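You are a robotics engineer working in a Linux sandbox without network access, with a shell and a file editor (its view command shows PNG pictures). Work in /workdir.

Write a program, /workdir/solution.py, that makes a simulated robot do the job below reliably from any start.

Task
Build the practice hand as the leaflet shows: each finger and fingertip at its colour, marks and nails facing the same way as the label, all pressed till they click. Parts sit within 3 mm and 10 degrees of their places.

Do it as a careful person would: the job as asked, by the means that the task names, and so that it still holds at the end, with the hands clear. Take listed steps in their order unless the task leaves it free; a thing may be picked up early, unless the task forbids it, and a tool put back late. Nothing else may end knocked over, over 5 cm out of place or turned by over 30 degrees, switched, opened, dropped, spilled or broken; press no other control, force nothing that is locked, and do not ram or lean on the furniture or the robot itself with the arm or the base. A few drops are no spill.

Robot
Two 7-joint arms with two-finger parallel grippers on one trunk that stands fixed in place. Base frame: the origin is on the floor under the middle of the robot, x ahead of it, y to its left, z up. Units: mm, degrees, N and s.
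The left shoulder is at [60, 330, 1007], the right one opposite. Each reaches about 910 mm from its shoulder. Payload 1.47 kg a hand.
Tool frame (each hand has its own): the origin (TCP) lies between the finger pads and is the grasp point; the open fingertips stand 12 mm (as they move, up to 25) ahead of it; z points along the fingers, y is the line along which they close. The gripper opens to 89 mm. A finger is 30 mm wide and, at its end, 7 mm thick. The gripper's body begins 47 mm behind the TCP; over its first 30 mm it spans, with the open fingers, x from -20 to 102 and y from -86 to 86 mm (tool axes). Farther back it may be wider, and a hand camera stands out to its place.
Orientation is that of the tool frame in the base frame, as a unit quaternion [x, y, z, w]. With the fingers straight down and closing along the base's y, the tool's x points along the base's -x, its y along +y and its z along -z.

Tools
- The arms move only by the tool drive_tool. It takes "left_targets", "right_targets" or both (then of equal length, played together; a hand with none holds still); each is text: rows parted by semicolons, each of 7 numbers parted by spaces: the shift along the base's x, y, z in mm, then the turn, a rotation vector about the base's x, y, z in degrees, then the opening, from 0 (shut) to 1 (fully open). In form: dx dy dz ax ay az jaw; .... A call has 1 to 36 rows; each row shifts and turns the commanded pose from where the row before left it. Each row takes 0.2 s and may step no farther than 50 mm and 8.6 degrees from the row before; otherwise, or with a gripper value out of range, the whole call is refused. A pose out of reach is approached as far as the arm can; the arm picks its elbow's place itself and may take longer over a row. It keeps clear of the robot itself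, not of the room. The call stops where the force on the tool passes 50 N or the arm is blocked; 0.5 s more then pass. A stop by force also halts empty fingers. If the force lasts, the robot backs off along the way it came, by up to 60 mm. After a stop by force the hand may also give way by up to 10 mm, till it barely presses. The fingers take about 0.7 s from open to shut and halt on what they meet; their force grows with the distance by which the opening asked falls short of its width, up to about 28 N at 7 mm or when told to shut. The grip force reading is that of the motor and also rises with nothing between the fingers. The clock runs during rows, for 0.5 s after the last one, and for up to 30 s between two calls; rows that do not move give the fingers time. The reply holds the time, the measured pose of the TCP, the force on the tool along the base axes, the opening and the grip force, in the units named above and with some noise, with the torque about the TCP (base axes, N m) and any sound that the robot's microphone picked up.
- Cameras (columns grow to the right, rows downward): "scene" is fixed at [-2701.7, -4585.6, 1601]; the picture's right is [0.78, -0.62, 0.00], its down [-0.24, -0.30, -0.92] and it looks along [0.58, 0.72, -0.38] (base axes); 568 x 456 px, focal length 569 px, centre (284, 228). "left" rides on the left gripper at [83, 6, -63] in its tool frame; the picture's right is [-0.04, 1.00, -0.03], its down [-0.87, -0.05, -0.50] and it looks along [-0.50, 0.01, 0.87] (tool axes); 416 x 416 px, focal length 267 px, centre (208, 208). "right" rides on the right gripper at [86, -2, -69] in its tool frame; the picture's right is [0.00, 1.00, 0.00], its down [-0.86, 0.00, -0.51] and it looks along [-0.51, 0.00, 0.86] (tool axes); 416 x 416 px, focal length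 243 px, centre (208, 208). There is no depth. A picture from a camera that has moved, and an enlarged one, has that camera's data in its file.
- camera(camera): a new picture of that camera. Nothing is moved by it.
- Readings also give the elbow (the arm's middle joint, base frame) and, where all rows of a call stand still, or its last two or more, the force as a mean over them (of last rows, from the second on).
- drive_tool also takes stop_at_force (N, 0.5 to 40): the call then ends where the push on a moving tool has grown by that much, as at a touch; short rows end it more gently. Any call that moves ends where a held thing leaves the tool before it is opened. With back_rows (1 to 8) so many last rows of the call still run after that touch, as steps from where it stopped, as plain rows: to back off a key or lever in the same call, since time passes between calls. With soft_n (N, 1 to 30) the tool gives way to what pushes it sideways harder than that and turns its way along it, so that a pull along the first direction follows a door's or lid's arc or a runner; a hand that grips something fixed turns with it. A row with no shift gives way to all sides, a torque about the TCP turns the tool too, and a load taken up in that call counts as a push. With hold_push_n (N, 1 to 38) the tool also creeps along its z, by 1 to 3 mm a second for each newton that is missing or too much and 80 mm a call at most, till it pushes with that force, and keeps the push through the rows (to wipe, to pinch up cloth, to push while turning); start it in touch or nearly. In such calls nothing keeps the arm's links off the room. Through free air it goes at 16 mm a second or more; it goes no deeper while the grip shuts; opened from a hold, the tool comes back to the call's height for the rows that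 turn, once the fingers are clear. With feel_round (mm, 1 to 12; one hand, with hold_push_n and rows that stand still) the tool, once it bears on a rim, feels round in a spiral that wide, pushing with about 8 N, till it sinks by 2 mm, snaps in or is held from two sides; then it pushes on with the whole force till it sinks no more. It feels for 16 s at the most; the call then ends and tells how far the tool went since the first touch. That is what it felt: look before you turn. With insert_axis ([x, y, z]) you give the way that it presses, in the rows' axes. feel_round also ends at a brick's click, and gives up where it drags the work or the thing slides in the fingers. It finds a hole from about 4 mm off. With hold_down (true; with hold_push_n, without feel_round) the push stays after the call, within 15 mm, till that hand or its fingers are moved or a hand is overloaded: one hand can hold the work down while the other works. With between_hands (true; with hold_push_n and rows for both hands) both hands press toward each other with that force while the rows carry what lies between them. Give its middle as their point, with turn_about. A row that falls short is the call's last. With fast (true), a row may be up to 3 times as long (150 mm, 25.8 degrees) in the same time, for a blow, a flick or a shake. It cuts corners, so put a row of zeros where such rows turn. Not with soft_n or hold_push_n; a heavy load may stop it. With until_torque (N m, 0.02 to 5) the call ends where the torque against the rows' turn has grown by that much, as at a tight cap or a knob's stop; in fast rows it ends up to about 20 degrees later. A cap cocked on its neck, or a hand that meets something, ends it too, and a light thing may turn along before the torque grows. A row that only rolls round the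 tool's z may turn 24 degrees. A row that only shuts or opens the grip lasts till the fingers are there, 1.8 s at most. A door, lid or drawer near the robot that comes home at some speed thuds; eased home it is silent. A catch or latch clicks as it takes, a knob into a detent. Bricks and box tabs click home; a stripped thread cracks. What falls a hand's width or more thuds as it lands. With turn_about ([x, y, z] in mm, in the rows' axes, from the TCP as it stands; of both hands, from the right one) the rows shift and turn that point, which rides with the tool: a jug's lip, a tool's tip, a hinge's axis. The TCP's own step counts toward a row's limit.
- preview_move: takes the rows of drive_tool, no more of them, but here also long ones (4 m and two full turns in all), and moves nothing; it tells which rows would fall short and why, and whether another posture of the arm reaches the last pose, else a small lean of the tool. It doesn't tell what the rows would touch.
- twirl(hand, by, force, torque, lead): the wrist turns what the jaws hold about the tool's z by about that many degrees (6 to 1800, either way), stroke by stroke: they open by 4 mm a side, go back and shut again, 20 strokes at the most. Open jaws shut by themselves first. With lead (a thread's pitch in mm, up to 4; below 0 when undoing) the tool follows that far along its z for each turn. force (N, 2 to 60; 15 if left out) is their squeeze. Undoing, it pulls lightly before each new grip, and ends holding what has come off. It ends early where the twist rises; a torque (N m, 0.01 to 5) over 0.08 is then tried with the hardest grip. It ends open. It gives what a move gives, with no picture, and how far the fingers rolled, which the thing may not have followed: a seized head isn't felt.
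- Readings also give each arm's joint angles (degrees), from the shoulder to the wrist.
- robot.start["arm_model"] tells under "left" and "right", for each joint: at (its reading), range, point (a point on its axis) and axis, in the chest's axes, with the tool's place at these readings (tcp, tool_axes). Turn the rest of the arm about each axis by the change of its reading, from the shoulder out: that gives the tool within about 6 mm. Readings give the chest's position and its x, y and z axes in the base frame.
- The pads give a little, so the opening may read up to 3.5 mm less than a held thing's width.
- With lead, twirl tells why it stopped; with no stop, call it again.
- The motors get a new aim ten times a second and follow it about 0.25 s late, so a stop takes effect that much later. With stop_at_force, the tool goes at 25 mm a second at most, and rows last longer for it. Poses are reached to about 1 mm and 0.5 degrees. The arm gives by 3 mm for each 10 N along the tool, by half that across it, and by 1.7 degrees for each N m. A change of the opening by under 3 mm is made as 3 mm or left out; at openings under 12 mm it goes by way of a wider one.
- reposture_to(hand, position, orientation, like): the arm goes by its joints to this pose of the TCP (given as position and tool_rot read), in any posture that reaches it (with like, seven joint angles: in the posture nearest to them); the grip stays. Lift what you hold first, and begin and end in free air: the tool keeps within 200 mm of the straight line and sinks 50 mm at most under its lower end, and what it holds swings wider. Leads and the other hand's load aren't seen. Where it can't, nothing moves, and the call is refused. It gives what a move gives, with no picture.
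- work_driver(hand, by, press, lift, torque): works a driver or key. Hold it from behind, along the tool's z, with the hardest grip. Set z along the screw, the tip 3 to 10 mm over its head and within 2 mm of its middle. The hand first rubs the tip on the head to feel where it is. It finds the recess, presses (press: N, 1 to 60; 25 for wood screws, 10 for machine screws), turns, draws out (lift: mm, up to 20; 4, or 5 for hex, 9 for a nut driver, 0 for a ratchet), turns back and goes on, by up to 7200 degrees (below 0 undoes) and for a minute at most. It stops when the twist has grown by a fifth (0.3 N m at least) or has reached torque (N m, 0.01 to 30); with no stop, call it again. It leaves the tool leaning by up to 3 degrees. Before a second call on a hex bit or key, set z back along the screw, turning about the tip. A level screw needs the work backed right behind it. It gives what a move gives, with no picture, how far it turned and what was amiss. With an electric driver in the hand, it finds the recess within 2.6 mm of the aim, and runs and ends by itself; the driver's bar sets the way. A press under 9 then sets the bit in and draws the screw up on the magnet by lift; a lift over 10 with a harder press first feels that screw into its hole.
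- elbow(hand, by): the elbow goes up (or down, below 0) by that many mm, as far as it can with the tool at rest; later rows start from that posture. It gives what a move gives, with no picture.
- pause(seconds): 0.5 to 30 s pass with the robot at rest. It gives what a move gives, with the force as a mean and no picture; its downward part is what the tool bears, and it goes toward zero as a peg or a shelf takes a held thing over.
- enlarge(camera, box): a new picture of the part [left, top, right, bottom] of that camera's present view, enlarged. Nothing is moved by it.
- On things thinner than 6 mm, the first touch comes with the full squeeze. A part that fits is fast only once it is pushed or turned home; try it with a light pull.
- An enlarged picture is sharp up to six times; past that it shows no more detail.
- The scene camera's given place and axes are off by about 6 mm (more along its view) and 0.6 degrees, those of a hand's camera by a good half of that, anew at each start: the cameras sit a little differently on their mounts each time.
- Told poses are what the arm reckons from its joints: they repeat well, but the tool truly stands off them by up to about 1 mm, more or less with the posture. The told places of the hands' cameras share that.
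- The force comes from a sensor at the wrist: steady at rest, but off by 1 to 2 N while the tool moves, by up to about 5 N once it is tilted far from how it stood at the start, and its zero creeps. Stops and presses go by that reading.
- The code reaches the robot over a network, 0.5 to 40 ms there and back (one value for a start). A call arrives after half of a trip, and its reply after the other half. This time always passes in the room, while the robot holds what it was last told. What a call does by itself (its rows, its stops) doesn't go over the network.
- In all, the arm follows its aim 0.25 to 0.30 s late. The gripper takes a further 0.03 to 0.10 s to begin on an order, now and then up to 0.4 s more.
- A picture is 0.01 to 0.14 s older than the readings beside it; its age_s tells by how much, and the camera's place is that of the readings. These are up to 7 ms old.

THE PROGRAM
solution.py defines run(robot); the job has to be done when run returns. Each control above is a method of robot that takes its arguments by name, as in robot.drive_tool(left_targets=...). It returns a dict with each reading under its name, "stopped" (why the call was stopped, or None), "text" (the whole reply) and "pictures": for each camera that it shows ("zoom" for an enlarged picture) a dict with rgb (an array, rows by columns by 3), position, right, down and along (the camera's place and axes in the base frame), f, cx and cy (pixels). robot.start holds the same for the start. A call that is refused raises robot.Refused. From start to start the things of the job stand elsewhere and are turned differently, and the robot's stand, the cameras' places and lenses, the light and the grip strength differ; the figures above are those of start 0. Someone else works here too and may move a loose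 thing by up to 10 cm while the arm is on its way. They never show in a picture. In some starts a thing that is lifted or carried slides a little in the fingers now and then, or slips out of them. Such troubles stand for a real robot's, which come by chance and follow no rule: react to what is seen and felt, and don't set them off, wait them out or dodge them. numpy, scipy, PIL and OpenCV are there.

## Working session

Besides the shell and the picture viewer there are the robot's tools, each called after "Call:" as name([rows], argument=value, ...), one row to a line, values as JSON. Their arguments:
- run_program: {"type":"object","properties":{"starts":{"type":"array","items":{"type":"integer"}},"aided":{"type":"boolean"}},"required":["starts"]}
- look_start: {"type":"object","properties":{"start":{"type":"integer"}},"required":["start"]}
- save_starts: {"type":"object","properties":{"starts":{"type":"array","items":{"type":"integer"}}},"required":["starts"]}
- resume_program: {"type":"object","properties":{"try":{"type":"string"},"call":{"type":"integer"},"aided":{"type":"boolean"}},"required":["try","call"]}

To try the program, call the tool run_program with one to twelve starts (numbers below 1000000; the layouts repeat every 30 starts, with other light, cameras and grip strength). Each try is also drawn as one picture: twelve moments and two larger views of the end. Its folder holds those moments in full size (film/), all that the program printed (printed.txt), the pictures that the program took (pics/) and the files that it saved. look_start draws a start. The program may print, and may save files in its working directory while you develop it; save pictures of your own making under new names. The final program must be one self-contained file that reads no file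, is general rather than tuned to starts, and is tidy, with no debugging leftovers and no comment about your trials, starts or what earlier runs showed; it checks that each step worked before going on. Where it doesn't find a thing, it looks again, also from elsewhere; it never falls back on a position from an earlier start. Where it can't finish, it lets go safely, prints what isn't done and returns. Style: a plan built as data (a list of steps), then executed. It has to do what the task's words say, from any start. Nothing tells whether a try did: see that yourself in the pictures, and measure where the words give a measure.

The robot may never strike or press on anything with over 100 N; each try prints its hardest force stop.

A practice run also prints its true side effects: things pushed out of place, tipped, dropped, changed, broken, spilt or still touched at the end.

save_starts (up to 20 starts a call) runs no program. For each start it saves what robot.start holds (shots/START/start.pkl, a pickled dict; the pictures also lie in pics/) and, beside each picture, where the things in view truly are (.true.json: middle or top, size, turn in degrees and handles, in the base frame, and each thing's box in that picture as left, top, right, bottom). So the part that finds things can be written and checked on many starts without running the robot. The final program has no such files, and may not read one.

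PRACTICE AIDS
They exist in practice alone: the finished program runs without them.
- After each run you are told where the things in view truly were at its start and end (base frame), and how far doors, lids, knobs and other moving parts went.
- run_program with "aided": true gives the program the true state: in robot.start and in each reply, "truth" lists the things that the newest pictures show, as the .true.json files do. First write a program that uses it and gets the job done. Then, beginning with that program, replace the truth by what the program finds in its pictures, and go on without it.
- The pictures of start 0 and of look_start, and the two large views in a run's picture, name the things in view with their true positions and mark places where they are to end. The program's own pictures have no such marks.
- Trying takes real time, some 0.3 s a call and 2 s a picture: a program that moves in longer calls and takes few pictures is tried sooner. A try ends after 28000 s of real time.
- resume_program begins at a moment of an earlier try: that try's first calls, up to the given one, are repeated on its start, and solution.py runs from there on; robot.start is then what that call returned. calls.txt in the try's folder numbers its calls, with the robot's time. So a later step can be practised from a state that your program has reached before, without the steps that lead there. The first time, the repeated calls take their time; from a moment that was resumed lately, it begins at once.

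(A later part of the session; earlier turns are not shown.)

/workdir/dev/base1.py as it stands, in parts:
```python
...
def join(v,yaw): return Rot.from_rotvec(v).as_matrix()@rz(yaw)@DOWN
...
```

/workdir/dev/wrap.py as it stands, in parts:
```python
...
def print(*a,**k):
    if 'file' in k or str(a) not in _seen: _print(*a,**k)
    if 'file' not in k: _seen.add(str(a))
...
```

```bash
cd /workdir && cat > solution.py <<'E'
import numpy as np
def run(robot):
    side='right'
    def rows(R,**k):
        r=robot.drive_tool(**{side+'_targets':';'.join([' '.join('%.2f'%v for v in x)+' 0' for x in R]+['0 0 0 0 0 0 0']*3)},**k)
        t={t['name']:t for t in robot.camera(camera=side)['truth']}
        print(r[side+'_position'],'F',r[side+'_wrist_force'],'T',r[side+'_torque'],r[side+'_opening'],r['stopped'],*[(t[n]['centre'],t[n]['tilt']) for n in ('plastic long finger','pink parts board') if n in t])
        return r
    ax=np.array([0,0,0,.99,-.139,0])
    rows([[0,0,2,0,0,0]]*2)
    for s in 1,1,-1,-1,-1,-1,1,1: rows([ax*2*s]*2,turn_about=[7.4,4.5,-66])
    for k in range(8):
        r=rows([ax*4*s for s in (1,1,-1,-1,-1,-1,1,1)]*4,turn_about=[7.4,4.5,-66])
        if r[side+'_wrist_force'][2]>-2.3: rows([[0,0,1.5,0,0,0]]*2)
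E
```

```text
(no output)
```

Call:
resume_program(try="041_start28", call=104, aided=true)

```text
start 28: the program ran to its end; ended at 371 s after 46 calls; force stops 0; side effects: ph long is still touched; picture: runs/044_start28/film.png
truly, at the start (base frame, mm): practice hand stand middle [666.0, -2.0, 790.0], turned -43.0 degrees; plastic palm middle [719.0, 117.0, 829.0], turned -14.0 degrees; plastic thumb middle [597.0, -231.0, 775.0], turned 143.0 degrees; plastic index finger middle [803.0, -142.0, 781.0], turned 48.0 degrees; plastic long finger middle [726.0, -353.0, 814.0], turned -8.0 degrees; plastic ring finger middle [746.0, -205.0, 811.0], turned -98.0 degrees; plastic little finger middle [710.0, -249.0, 781.0], turned -29.0 degrees; red fingertip middle [694.0, -300.0, 781.0], turned -119.0 degrees; yellow fingertip middle [637.0, -196.0, 781.0], turned 157.0 degrees; teal fingertip middle [641.0, -116.0, 781.0], turned 104.0 degrees; purple fingertip middle [663.0, -322.0, 781.0], turned 18.0 degrees; pink fingertip middle [670.0, -231.0, 781.0], turned -151.0 degrees; pink parts board middle [700.0, -249.0, 776.0], turned -98.0 degrees
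truly, at the end (base frame, mm): plastic thumb middle [597.0, -231.0, 775.0], turned 143.0 degrees; plastic long finger middle [726.0, -354.0, 818.0], turned -9.0 degrees; plastic little finger middle [699.0, -243.0, 783.0], turned 148.0 degrees; red fingertip middle [695.0, -301.0, 783.0], turned -124.0 degrees; purple fingertip middle [663.0, -323.0, 783.0], turned 25.0 degrees; pink fingertip middle [671.0, -232.0, 782.0], turned -159.0 degrees; pink parts board middle [701.0, -250.0, 778.0], turned -99.0 degrees; cotton pad middle [863.0, -404.0, 770.0], its own corners [[831.0, -377.0, 770.0], [835.0, -427.0, 770.0], [895.0, -431.0, 770.0], [892.0, -381.0, 770.0]], 100% lying open; cotton pad middle [872.0, -336.0, 771.0], its own corners [[845.0, -304.0, 770.0], [840.0, -353.0, 770.0], [899.0, -368.0, 770.0], [904.0, -318.0, 770.0]], 100% lying open; instrument tray middle [804.0, -575.0, 782.0], turned -157.0 degrees
.0, 777.0], 0)
[718.5, -357.7, 847.0] F [0.5, -0.4, -2.9] T [-0.02, 0.09, 0.01] 16.8 None ([726.0, -354.0, 815.0], 1) ([700.0, -250.0, 777.0], 0)
[719.3, -354.0, 847.6] F [0.0, -0.5, -2.6] T [-0.07, 0.07, 0.02] 16.8 None ([727.0, -352.0, 816.0], 4) ([700.0, -250.0, 777.0], 0)
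[719.7, -349.8, 847.8] F [0.6, -1.4, -2.5] T [-0.01, 0.13, 0.0] 16.8 None ([727.0, -350.0, 816.0], 7) ([700.0, -249.0, 777.0], 0)
[719.7, -353.9, 847.5] F [-0.4, -0.4, -2.9] T [-0.06, -0.04, 0.02] 16.8 None ([727.0, -352.0, 815.0], 4) ([700.0, -249.0, 777.0], 0)
[719.0, -358.6, 847.1] F [-0.1, -0.1, -2.9] T [-0.02, 0.0, 0.06] 16.8 None ([726.0, -354.0, 815.0], 1) ([701.0, -251.0, 777.0], 0)
[719.2, -357.6, 848.1] F [-0.5, 2.3, 1.8] T [0.13, -0.08, 0.12] 16.8 None ([727.0, -353.0, 815.0], 0) ([701.0, -249.0, 776.0], 0)
[718.9, -358.7, 850.0] F [-0.3, -0.2, -3.0] T [-0.08, 0.08, 0.08] 16.8 None ([726.0, -354.0, 817.0], 0) ([701.0, -250.0, 777.0], 0)
[719.1, -358.7, 850.6] F [-0.3, -1.0, -2.7] T [-0.12, -0.08, 0.04] 16.8 None ([726.0, -354.0, 815.0], 1) ([700.0, -251.0, 776.0], 0)
[718.7, -356.9, 851.9] F [1.0, 2.2, -0.5] T [0.15, -0.08, 0.04] 16.3 None ([726.0, -352.0, 815.0], 0) ([699.0, -248.0, 776.0], 0)
[718.0, -358.5, 854.0] F [-0.1, -0.2, -2.8] T [-0.05, 0.05, 0.01] 16.3 None ([726.0, -354.0, 817.0], 0) ([699.0, -250.0, 778.0], 1)
[719.1, -357.7, 854.3] F [0.6, 0.5, -1.7] T [-0.02, -0.08, 0.04] 16.3 None ([727.0, -353.0, 815.0], 0) ([700.0, -250.0, 776.0], 0)
[719.0, -357.6, 856.9] F [0.0, 0.3, -2.9] T [0.02, 0.02, 0.02] 16.3 None ([726.0, -353.0, 818.0], 0) ([700.0, -250.0, 778.0], 1)
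[719.0, -358.2, 856.6] F [0.0, 0.0, -3.0] T [-0.07, -0.01, 0.06] 16.3 None ([726.0, -354.0, 816.0], 1) ([700.0, -250.0, 777.0], 0)
[718.7, -357.9, 857.7] F [1.7, 1.0, -0.7] T [0.01, -0.12, 0.02] 16.1 None ([726.0, -353.0, 815.0], 0) ([701.0, -249.0, 776.0], 0)
[718.0, -358.2, 860.0] F [-0.5, 0.6, -2.9] T [-0.07, 0.02, 0.0] 16.1 None ([726.0, -353.0, 817.0], 0) ([700.0, -249.0, 778.0], 1)
[718.8, -357.7, 860.7] F [-0.4, 2.4, -0.6] T [0.12, -0.01, 0.04] 16.1 None ([726.0, -353.0, 816.0], 1) ([701.0, -249.0, 776.0], 0)
[719.3, -358.9, 862.8] F [0.0, -0.8, -2.5] T [-0.11, 0.04, 0.04] 16.1 None ([727.0, -355.0, 818.0], 1) ([702.0, -251.0, 778.0], 1)
[718.5, -358.2, 863.5] F [1.1, 1.0, -1.0] T [0.03, -0.1, 0.0] 16.1 None ([726.0, -354.0, 816.0], 1) ([701.0, -250.0, 776.0], 0)
[718.8, -358.0, 865.5] F [-0.2, 0.4, -2.9] T [-0.02, -0.03, 0.0] 16.1 None ([726.0, -354.0, 818.0], 1) ([701.0, -250.0, 778.0], 1)
```

```bash
cd /workdir && cat > solution.py <<'E'
import numpy as np
def run(robot):
    side='right'; last=[robot.start]
    def rows(R,**k):
        r=last[0]=robot.drive_tool(**{side+'_targets':';'.join([' '.join('%.2f'%v for v in x)+' 0' for x in R]+['0 0 0 0 0 0 0']*3)},**k)
        t={t['name']:t for t in robot.camera(camera=side)['truth']}
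        print(str([r[side+'_wrist_force'],r[side+'_torque'],r[side+'_opening'],r['stopped'] or '',*[(*map(int,t[n]['centre']),t[n]['tilt']) for n in ('plastic long finger','pink parts board') if n in t]]).replace(' ',''))
        return r
    ax=np.array([-.139*.07,-.99*.07,0.02,.99,-.139,0])
    f=np.array([726-1.25,-353.5-8.9,785])
    for k in range(9): rows([ax*2]*3,turn_about=(f-last[0][side+'_position']).tolist())
    for k in range(3): rows([[0,0,1.5,0,0,0]]*2)
E
```

```text
(no output)
```

Call:
resume_program(try="041_start28", call=104, aided=true)

```text
start 28: the program ran to its end; ended at 308 s after 24 calls; force stops 0; side effects: ph long is still touched; picture: runs/045_start28/film.png
truly, at the start (base frame, mm): practice hand stand middle [666.0, -2.0, 790.0], turned -43.0 degrees; plastic palm middle [719.0, 117.0, 829.0], turned -14.0 degrees; plastic thumb middle [597.0, -231.0, 775.0], turned 143.0 degrees; plastic index finger middle [803.0, -142.0, 781.0], turned 48.0 degrees; plastic long finger middle [726.0, -353.0, 814.0], turned -8.0 degrees; plastic ring finger middle [746.0, -205.0, 811.0], turned -98.0 degrees; plastic little finger middle [710.0, -249.0, 781.0], turned -29.0 degrees; red fingertip middle [694.0, -300.0, 781.0], turned -119.0 degrees; yellow fingertip middle [637.0, -196.0, 781.0], turned 157.0 degrees; teal fingertip middle [641.0, -116.0, 781.0], turned 104.0 degrees; purple fingertip middle [663.0, -322.0, 781.0], turned 18.0 degrees; pink fingertip middle [670.0, -231.0, 781.0], turned -151.0 degrees; pink parts board middle [700.0, -249.0, 776.0], turned -98.0 degrees
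truly, at the end (base frame, mm): practice hand stand middle [652.0, -44.0, 790.0], turned -28.0 degrees; plastic palm middle [638.0, -36.0, 847.0], turned -28.0 degrees; plastic thumb middle [596.0, -231.0, 775.0], turned 144.0 degrees; plastic index finger middle [861.0, -206.0, 775.0], turned 145.0 degrees; plastic long finger middle [721.0, -385.0, 815.0], turned -6.0 degrees; plastic ring finger middle [740.0, -209.0, 813.0], turned -96.0 degrees; plastic little finger middle [702.0, -254.0, 784.0], turned 133.0 degrees; red fingertip middle [690.0, -307.0, 784.0], turned -126.0 degrees; yellow fingertip middle [631.0, -204.0, 782.0], turned 144.0 degrees; teal fingertip middle [632.0, -124.0, 781.0], turned 99.0 degrees; purple fingertip middle [660.0, -329.0, 784.0], turned 32.0 degrees; pink fingertip middle [665.0, -239.0, 783.0], turned -165.0 degrees; cotton pad middle [863.0, -404.0, 770.0], its own corners [[831.0, -377.0, 770.0], [835.0, -427.0, 770.0], [895.0, -431.0, 770.0], [892.0, -381.0, 770.0]], 100% lying open; pink parts board middle [695.0, -255.0, 778.0], turned -96.0 degrees; cotton pad middle [872.0, -336.0, 771.0], its own corners [[845.0, -304.0, 770.0], [840.0, -353.0, 770.0], [899.0, -368.0, 770.0], [904.0, -318.0, 770.0]], 100% lying open
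[[-1.0,2.8,-0.4],[-0.05,-0.13,0.11],16.8,'',(726,-357,814,3),(699,-251,776,0)]
[[0.9,1.1,-0.3],[-0.27,-0.16,0.04],17.3,'',(725,-361,815,7),(699,-253,776,0)]
[[-0.6,1.4,0.8],[-0.32,-0.06,0.0],17.3,'',(725,-365,815,12),(698,-253,776,0)]
[[-1.3,1.7,1.7],[-0.47,-0.12,0.0],17.3,'',(725,-368,815,18),(697,-254,777,0)]
[[-1.3,1.7,2.3],[-0.53,-0.09,-0.05],17.3,'',(724,-372,815,23),(697,-254,779,1)]
[[0.2,2.0,3.4],[-0.5,-0.04,-0.07],17.3,'',(724,-375,815,29),(697,-254,780,2)]
[[-1.1,2.3,5.5],[-0.44,0.01,-0.07],17.3,'',(724,-378,814,35),(697,-255,783,3)]
[[-2.1,1.7,7.5],[-0.42,0.1,-0.05],17.3,'',(723,-382,814,40),(696,-255,785,4)]
[[-2.0,1.5,9.7],[-0.36,0.05,-0.08],17.3,'',(723,-385,813,46),(696,-256,788,5)]
[[2.2,2.8,2.8],[-0.3,-0.09,-0.15],17.3,'',(723,-384,811,46),(696,-255,777,0)]
[[2.1,0.6,-0.3],[-0.19,-0.1,-0.17],17.3,'',(722,-385,811,47),(695,-255,776,0)]
[[0.6,0.7,-0.2],[-0.2,0.01,-0.05],17.3,'',(721,-385,815,47),(695,-255,778,1)]
```

```bash
cd /workdir && cat src/*.py > solution.py && wc -l src/*.py && diff -r src /tmp/src_041 && echo same; ls runs | tail -20
```

```text
   221 src/a_geom.py
    62 src/b_views.py
    92 src/c_shapes.py
   113 src/c_things.py
    79 src/d_render.py
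   137 src/e_fit.py
    89 src/f_calib.py
   143 src/g_find.py
   253 src/h_scene.py
    75 src/i_room.py
   248 src/j_plan.py
   111 src/k_arms.py
   194 src/l_look.py
   392 src/m_build.py
  2209 total
same
040_start135
040_start136
040_start137
040_start138
040_start139
040_start156
041_start20
041_start21
041_start22
041_start23
041_start24
041_start25
041_start26
041_start27
041_start28
041_start29
042_start28
043_start28
044_start28
045_start28
```

```bash
cd /workdir && cat src/m_build.py
```

```text
# ---------------------------------------------------------------- taking, inserting and pressing

TRIES = 36


class Builder(Explorer):
    """Carries out the steps of the job."""

    def __init__(self, robot):
        super().__init__(robot)
        self.stand_drawn_by, self.tried = np.zeros(3), []

    def carry_out(self, step, *arguments):
        """Does a step of the plan, anew after each setback."""
        for _ in range(3):
            try:
                return getattr(self, step)(*arguments)
            except Setback as setback:
                print(f'{in_words([step])}: {setback}')
                self.recover()
        raise Lost('there were too many setbacks')

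    def fit_part(self, name):
        """Brings a part to its place and presses it home, coming back from setbacks."""
        part, self.tried = self.scene.things[name], []
        for _ in range(TRIES):
            try:
                (self.deliver if self.hold else self.take)(part)
                self.tried.append(self.goal)
            except Setback as setback:
                print(f'{name}: {setback}')
                self.tried.append(self.goal)
                self.recover()
            if part.fitted:
                return
        raise Lost(f'the {name} would not go home')

    def recover(self):
        """Gets the busy hand clear, and finds what has left its grip."""
        if not self.busy:
            return
        side, tool = self.busy, self.arms.tool(self.busy)
        self.arms.shift(side, 20 * UP, 5, stop_at_force=15)
        self.unwind(Room(self.scene.relief()))
        try:
            self.check_hold()
        except Setback:
            part, self.scene.held, self.hold = self.scene.held, None, None
            self.hunt(part, tool[:3, 3])

    def take(self, part):
        """Grips the part and lifts it. One that sits at its place already is pressed, and if that is silent, tried with a pull."""
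        arms, scene = self.arms, self.scene
        if part.pose is None:
            self.hunt(part, part.home[:3, 3])
        if part.kind == 'palm' and not part.upright:
            for thing in part.base, part:
                self.hunt(thing, thing.middle)
        side, grip, room = self.line_up(part)
        T = part.pose @ grip.pose
        arms.set_jaw(side, room.widest(T, grip.width))
        self.lower_round(side, T, grip, room)
        if not 0.6 * grip.width < arms.set_jaw(side, 0) < grip.width + 6:
            arms.set_jaw(side, room.widest(T, grip.width))
            raise Setback('the grip missed it')
        scene.held, self.hold = part, Hold(side, Grip(invert(part.pose) @ arms.tool(side), arms.opening(side)))
        self.measure(self.look_at_load(), sag=0.6)
        self.hold.slack = 8 if part.lying else 1
        at_home = np.all(np.less(apart(part.pose, part.home), (part.depth / 3, 10)))
        if at_home and self.press(arms.clicks) or arms.shift(side, 15 * UP, 4, stop_at_force=14) and at_home:
            self.let_go(part.home)
            part.fitted = True
        else:
            arms.shift(side, 25 * UP, 10)
            self.check_hold()

    def line_up(self, part):
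        """Hovers over the part till a fresh look bears out the chosen grip."""
        arms, scene, sightings, least = self.arms, self.scene, 0, CONFIRMED
        for _ in range(7):
            route = Route(scene, part, self.tried)
            if not route.exists():
                self.make_way(part)
                raise Setback('there was no room to take it')
            side, grip = route.first_grip({side: arms.tool(side) for side in SIDES})
            T = part.pose @ grip.pose
            top = place(part.pose, part.hull)[:, 2].max() - point(T, 25 * UP)[2]
            hover = within_reach(side, shifted(T, (top + 20 + part.shape.radius / 2) * UP))
            there = side == self.busy and max(apart(arms.tool(side), hover)) < 25
            if not (there and sightings):
                self.travel(side, hover, route.room.widest(hover, grip.width, 40))
            if sightings > (0 if there else 2):
                arms.slide(side, hover, 5, stop_at_force=6)
                return side, grip, route.room
            sightings += 1
            if not scene.confirm(part, [self.look(side, around(part.middle, part.shape.radius + 22))], least):
                sightings, least = 0, least / 2
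                self.review(part.middle)
                self.hunt(part, part.middle)
        raise Setback('it does not keep still')

    def lower_round(self, side, T, grip, room):
        """Lowers the open pads round a part. Where they are to end just over the ground, they feel for it."""
        arms = self.arms
        gap = room.headroom(T, grip.width, grip.width + 5) + (finger_reach(arms.jaw[side]) - finger_reach(grip.width)) * T[2, 2]
        touch = self.feel_down(side, T, beyond=gap + 2.5 if gap < 4 else 0)
        if touch is not None and touch + gap > 4:
            arms.shift(side, 20 * UP, 5)
            self.review(T[:3, 3])
            self.goal = T
            raise Setback('the pads met something on their way down')
        arms.slide(side, T if touch is None else shifted(T, (touch + gap) * UP), 2, still=1)

    def feel_down(self, side, T, beyond, slow=6):
        """Lowers the tool to that pose and so far beyond. Tells how high over the pose it touched, if it did."""
        arms, start = self.arms, self.arms.commanded(side)
        heights = np.minimum([30, slow, -beyond], start[2, 3] - T[2, 3])
        stops = [start, *shifted(T, heights[:, None] * UP)]
        way = [P for A, B, step in zip(stops, stops[1:], (5, 5, 1.5)) for P in glide(side, A, B, step)]
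        if arms.drive(side, way, stop_at_force=3.5):
            return arms.tool(side)[2, 3] - T[2, 3]

    def look_at_load(self, *more):
        side = self.hold.side
        return self.look(side, np.vstack([place(self.arms.tool(side), self.load(side) * 1.2), *more]))

    def measure(self, view, sag=4):
        """Notes how the held part sits in the pads. One view hardly tells a sag from a shift, so the likely sag is given."""
        scene, hold, expected = self.scene, self.hold, view.load[0].pose
        pivot = point(expected, point(hold.grip.pose, 12 * UP) * UP)
        swung = pose(pivot, turn(np.r_[-130:-20:10, 30:140:10][:, None] * view.tool[:3, 1])) @ shifted(expected, -pivot)
        covers = scene.covers(scene.held, [view])
        T, score = scene.settle(scene.held, expected, [view], covers, (sag, hold.slack, 1, 8, 8, 4),
                                axes(view.tool[:3, 1], UP), trust=0.025, rivals=swung)
        if score > (0.12 if max(apart(T, expected)) < 12 else 0.25) + min(agreement(scene.held, expected, [view], covers), 0):
            hold.grip, view.load[0].pose = replace(hold.grip, pose=invert(T) @ view.tool), T

    def deliver(self, part):
        """Takes the held part to its next stop."""
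        scene, clicks = self.scene, self.arms.clicks
        kind, stop = Route(scene, part, self.tried).next_stop(self.hold.side, self.hold.grip)
        if kind is None:
            return self.lay_aside()
        if kind in ('start', 'spot'):
            return self.set_down(stop)
        base = part.base if kind == 'home' else scene.things[kind]
        seat = invert(base.pose) @ stop
        self.insert(base, seat, force=10 if kind == 'home' else 6)
        if kind != 'home':
            self.let_go(base.pose @ seat)
            return scene.confirm(part, self.look_around(part.middle, part.shape.radius + 30, 2))
        clicked = self.press(clicks)
        self.let_go(part.home)
        part.fitted = clicked
        if not clicked:
            raise Setback('it did not click')

    def set_down(self, stop):
        """Lays the held part down at that pose."""
        side, planned = self.hold.side, self.hold.grip.pose
        self.travel(side, shifted(stop @ planned, 30 * UP))
        self.measure(self.look_at_load())
        if max(apart(planned, self.hold.grip.pose)) > 8:
            raise Setback('it has shifted in the grip')
        for _ in range(2):
            touch = self.feel_down(side, stop @ self.hold.grip.pose, beyond=8, slow=10) or 0
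            self.check_hold()
            if touch < 4:
                break
        if touch > 12:
            self.scene.note_litter(stop[:3, 3])
            raise Setback('its place is taken')
        self.let_go(stop)

    def lay_aside(self):
        """Lets the held part down onto a free spot, however it sits in the pads."""
        scene, side, room = self.scene, self.hold.side, Room(self.scene.relief())
        spots = np.array(free_spots(scene, room, 30) or [np.append(scene.held.middle[:2], scene.table)])
        heights = max(finger_reach(0), self.load(side)[:, 2].max()) * UP
        tools = spun(range(0, 360, 30), spots[:, None] + heights).reshape(-1, 4, 4) @ pose(R=TOOL_DOWN)
        clear = np.min([room.headroom(tools, 0, self.hold.grip.width + 16, 3) + 6, room.arm_headroom(side, tools),
                        posture(side, shifted(tools, 60 * UP)).ease()], 0)
        roll = abs(twist(side, tools) - twist(side, self.arms.tool(side)))
        T = tools[np.argmin(100 * np.maximum(-clear, 0) + np.arange(len(tools)) + roll / 3)]
        self.travel(side, shifted(T, 60 * UP))
        if (self.feel_down(side, T, beyond=25, slow=30) or 0) > 30:
            scene.note_litter(T[:3, 3])
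            raise Setback('its place is taken')
        self.let_go(self.arms.tool(side) @ invert(self.hold.grip.pose))

    def insert(self, base, seat, force):
        """Puts the held part into a seat on the base, with no more than that force."""
        arms, scene, hold, part = self.arms, self.scene, self.hold, self.scene.held
        side, clicks = hold.side, arms.clicks
        # Held by its wrist, the palm fills most of the camera's view.
        blind = part.kind == 'palm' and not part.upright

        def tool_at(height, spin=0):
            return shifted(base.pose @ seat @ spun(spin) @ hold.grip.pose, height * UP)

        def look_at_base():
            view = self.look(side, around(point(base.pose, seat[:3, 3]), 110))
            return view, scene.confirm(scene.whole(base), [view], CONFIRMED - 0.05)

        planned = tool_at(0)
        self.travel(side, tool_at(part.depth + (20 if blind else 60)))
        afar, seen = look_at_base()
        if blind and (not seen or max(apart(planned, tool_at(0))) > 6):
            self.set_down(part.pose)
            raise Setback(f'the {base.name} is not where it was')
        if not seen and not self.look_for(scene.whole(base), base.middle):
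            self.lay_aside()
            self.hunt(scene.whole(base), base.middle)
        if not self.hold or max(apart(planned, tool_at(0))) > 8:
            raise Setback(f'the {base.name} has moved')
        self.travel(side, tool_at(part.depth + 14))
        near = self.look_at_load(around(point(base.pose, seat[:3, 3]), 30 if part.round else 65))
        self.measure(near)
        if not blind:
            scene.refine(base, [near, afar])
        if max(apart(planned, tool_at(0))) > 10:
            raise Setback('it has shifted in the grip')
        spin = (0, 0, 5, -5)[hold.misses % 4]
        arms.slide(side, tool_at(part.depth + 5, spin), 3, stop_at_force=6)
        self.feel_down(side, tool_at(0, spin), beyond=2, slow=30)
        inside = np.clip(arms.tool(side)[2, 3] - (3 if part.round else 9),
                         tool_at(min(0.72 * part.depth, 10))[2, 3], tool_at(part.depth)[2, 3])
        if arms.tool(side)[2, 3] < tool_at(0.55 * part.depth)[2, 3] or self.ease_in(inside, force):
            return
        arms.drive(side, hold_push_n=force, feel_round=4, insert_axis=DOWNWARD)
        sunk = self.ease_in(inside, force)
        look_at_base()
        if arms.clicks == clicks and (not sunk or norm((arms.tool(side) - tool_at(0))[:2, 3]) > 5 + hold.slack / 2):
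            hold.misses += 1
            arms.shift(side, part.depth * UP, 3)
            raise Setback('it would not go in')

    def ease_in(self, height, force):
        """Pushes down and gives way sideways. Tells whether the tool gets below that height."""
        self.check_hold()
        self.arms.bear_down(self.hold.side, force, soft=1)
        self.check_hold()
        return self.arms.tool(self.hold.side)[2, 3] < height

    def press(self, clicks):
        """Presses harder and harder till the part clicks, or slides in the pads. Tells whether it has clicked."""
        arms, side = self.arms, self.hold.side
        lowest = (self.scene.held.home @ self.hold.grip.pose)[2, 3] - 4
        for force in (16, 25, 32, 38):
            self.check_hold()
            if arms.clicks == clicks and arms.tool(side)[2, 3] > lowest:
                arms.bear_down(side, force, soft=2)
        return arms.clicks > clicks

    def let_go(self, T):
        """Leaves the held part at that pose, and draws the hand clear of it."""
        arms, scene, part, side = self.arms, self.scene, self.scene.held, self.hold.side
        tool = arms.tool(side)
        arms.set_jaw(side, Room(scene.relief()).widest(tool, self.hold.grip.width))
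        part.pose, scene.held, self.hold = T, None, None
        top = place(T, part.hull)[:, 2].max() - point(tool, 25 * UP)[2]
        arms.shift(side, (top + 15) * UP if part.round else -50 * tool[:3, 2], 10, still=1)

    def push(self, stroke):
        """Pushes a thing along the table, and tells how far it went."""
        arms, scene, side, thing, before = self.arms, self.scene, stroke.side, stroke.thing, stroke.thing.middle
        self.travel(side, shifted(stroke.start, 35 * UP), opening=0)
        touch = self.feel_down(side, stroke.start, beyond=0)
        if touch is None or touch < 3:
            # The arm gives under the load, so a second go makes up for what the first fell short.
            for _ in range(2):
                if arms.slide(side, shifted(stroke.end, (0 if touch is None else touch + 1) * UP), 2.5, stop_at_force=22):
                    break
            scene.put(thing, shifted(thing.pose, stroke.by + (arms.tool(side) - stroke.end)[:3, 3] * [1, 1, 0]))
            arms.shift(side, -18 * unit(stroke.by), 4, stop_at_force=10)
        arms.shift(side, 30 * UP, 5, stop_at_force=10)
        self.hunt(scene.whole(thing), thing.middle)
        return thing.middle - before

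    def make_way(self, part):
        """Where no grip takes the part home: looks afresh, then pushes the stand or something else to a better place."""
        scene = self.scene

        def helps(stroke):
            thing = part if stroke.thing.flat else stroke.thing
            before, thing.pose = thing.pose, shifted(thing.pose, stroke.by)
            exists, thing.pose = Route(scene, part).exists(), before
            return exists

        def overhang(shifts):
            distance = norm((scene.things['stand'].middle + shifts - part.middle)[:, :2])
            return np.maximum([120 - distance, 2 * (norm(self.stand_drawn_by + shifts) - 60)], 0).sum(0)

        self.review(part.middle)
        self.hunt(part, part.middle)
        route = Route(scene, part)
        if route.exists():
            return
        if np.isinf(route.put[1]).all():
            self.draw_stand_near(self.spare_reach(np.zeros((1, 3)))[0] + 15)
        elif strokes := list(islice(push_strokes(scene, loosening_pushes(scene, part)), 30)):
            strokes.sort(key=lambda stroke: max(stroke.rise, 10.5))
            self.push(next(filter(helps, strokes[:10]), strokes[0]))
        else:
            self.shift_stand(overhang)

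    def shift_stand(self, fault):
        """Pushes the stand as long as a shift lessens the fault, which is given as a function of shifts."""
        stand = self.scene.things['stand']
        for _ in range(4):
            shifts = np.vstack([np.zeros(3), free_shifts(self.scene, stand, 44)])
            faults = fault(shifts)
            pushes = [(stand, shifts[k]) for k in np.argsort(faults + norm(shifts) / 4) if faults[k] < faults[0] - 7]
            if not (stroke := next(push_strokes(self.scene, pushes[:40]), None)):
                return
            self.stand_drawn_by += self.push(stroke)

    def spare_reach(self, shifts):
        """How much reach is left over the farthest fingertip's place, for each of these shifts of the stand."""
        # Beside the fingers, the tool has to stand off the thumb and cannot lean back.
        tops = [SOCKETS[colour] + (FINGER_LENGTH[colour] + 45) * UP - 14 * EX * (colour == 'red') for colour in COLOURS]
        tools = pose(place(self.scene.things['palm'].home, tops) + shifts[:, None], TOOL_DOWN)
        return np.max([posture(side, tools).spare for side in SIDES], 0).reshape(len(shifts), -1).min(1)

    def draw_stand_near(self, least_spare=5):
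        """Pushes the stand toward the robot: a little for ease, and further only to have that much reach to spare."""
        def fault(shifts):
            spare, drawn = self.spare_reach(shifts), norm(self.stand_drawn_by + shifts)
            return np.maximum([15 - spare, 6 * (least_spare - spare), 2 * (drawn - 38)], 0).sum(0)

        self.shift_stand(fault)

    def put_stand_back(self):
        self.shift_stand(lambda shifts: np.maximum(norm(self.stand_drawn_by + shifts) - 36, 0))

    def inspect(self):
        """Looks at the finished hand from three sides."""
        scene = self.scene
        hand = scene.whole(scene.things['stand'])
        views = self.look_around(hand.middle, 130, 3, tilt=45)
        scene.confirm(hand, views)
        for part in scene.members(hand)[1:]:
            T, score = scene.settle(part, part.home, views, scene.covers(part, views), trust=0.05)
            distance, angle = apart(T, part.home)
            # A finger's ends hardly show between palm and tip, so its tip tells where it sits.
            if score < FAINT or angle > 60 or distance > 4 and part.kind != 'finger':
                print(f'The {part.name} clicked, but it does not look right in its place.')

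    def withdraw(self):
        """Puts down what is still held, and takes the hands clear."""
        for _ in range(3):
            with suppress(Setback, Lost):
                if self.hold:
                    self.lay_aside()
        if self.busy:
            with suppress(Setback, Lost):
                self.travel(self.busy, PARKED[self.busy])


# ---------------------------------------------------------------- the job

ORDER = ('teal', 'yellow', 'red', 'pink', 'purple')
PLAN = [
    ('survey',),
    ('find_parts',),
    ('draw_stand_near',),
    ('fit_part', 'palm'),
    *(('fit_part', f'{colour} finger') for colour in ORDER),
    *(('fit_part', f'{colour} tip') for colour in ORDER),
    ('put_stand_back',),
    ('inspect',),
]


def in_words(step):
    return ' '.join(step).replace('_', ' ')


def run(robot):
    """Works through the plan. Whatever ends it, the hands let go and get clear."""
    builder = Builder(robot)
    for number, step in enumerate(PLAN):
        try:
            builder.carry_out(*step)
        except Exception as trouble:
            print(f'Stopped: {trouble}. Not done:', ', '.join(map(in_words, PLAN[number:])))
            break
    else:
        print('All steps are done.')
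    builder.withdraw()
```

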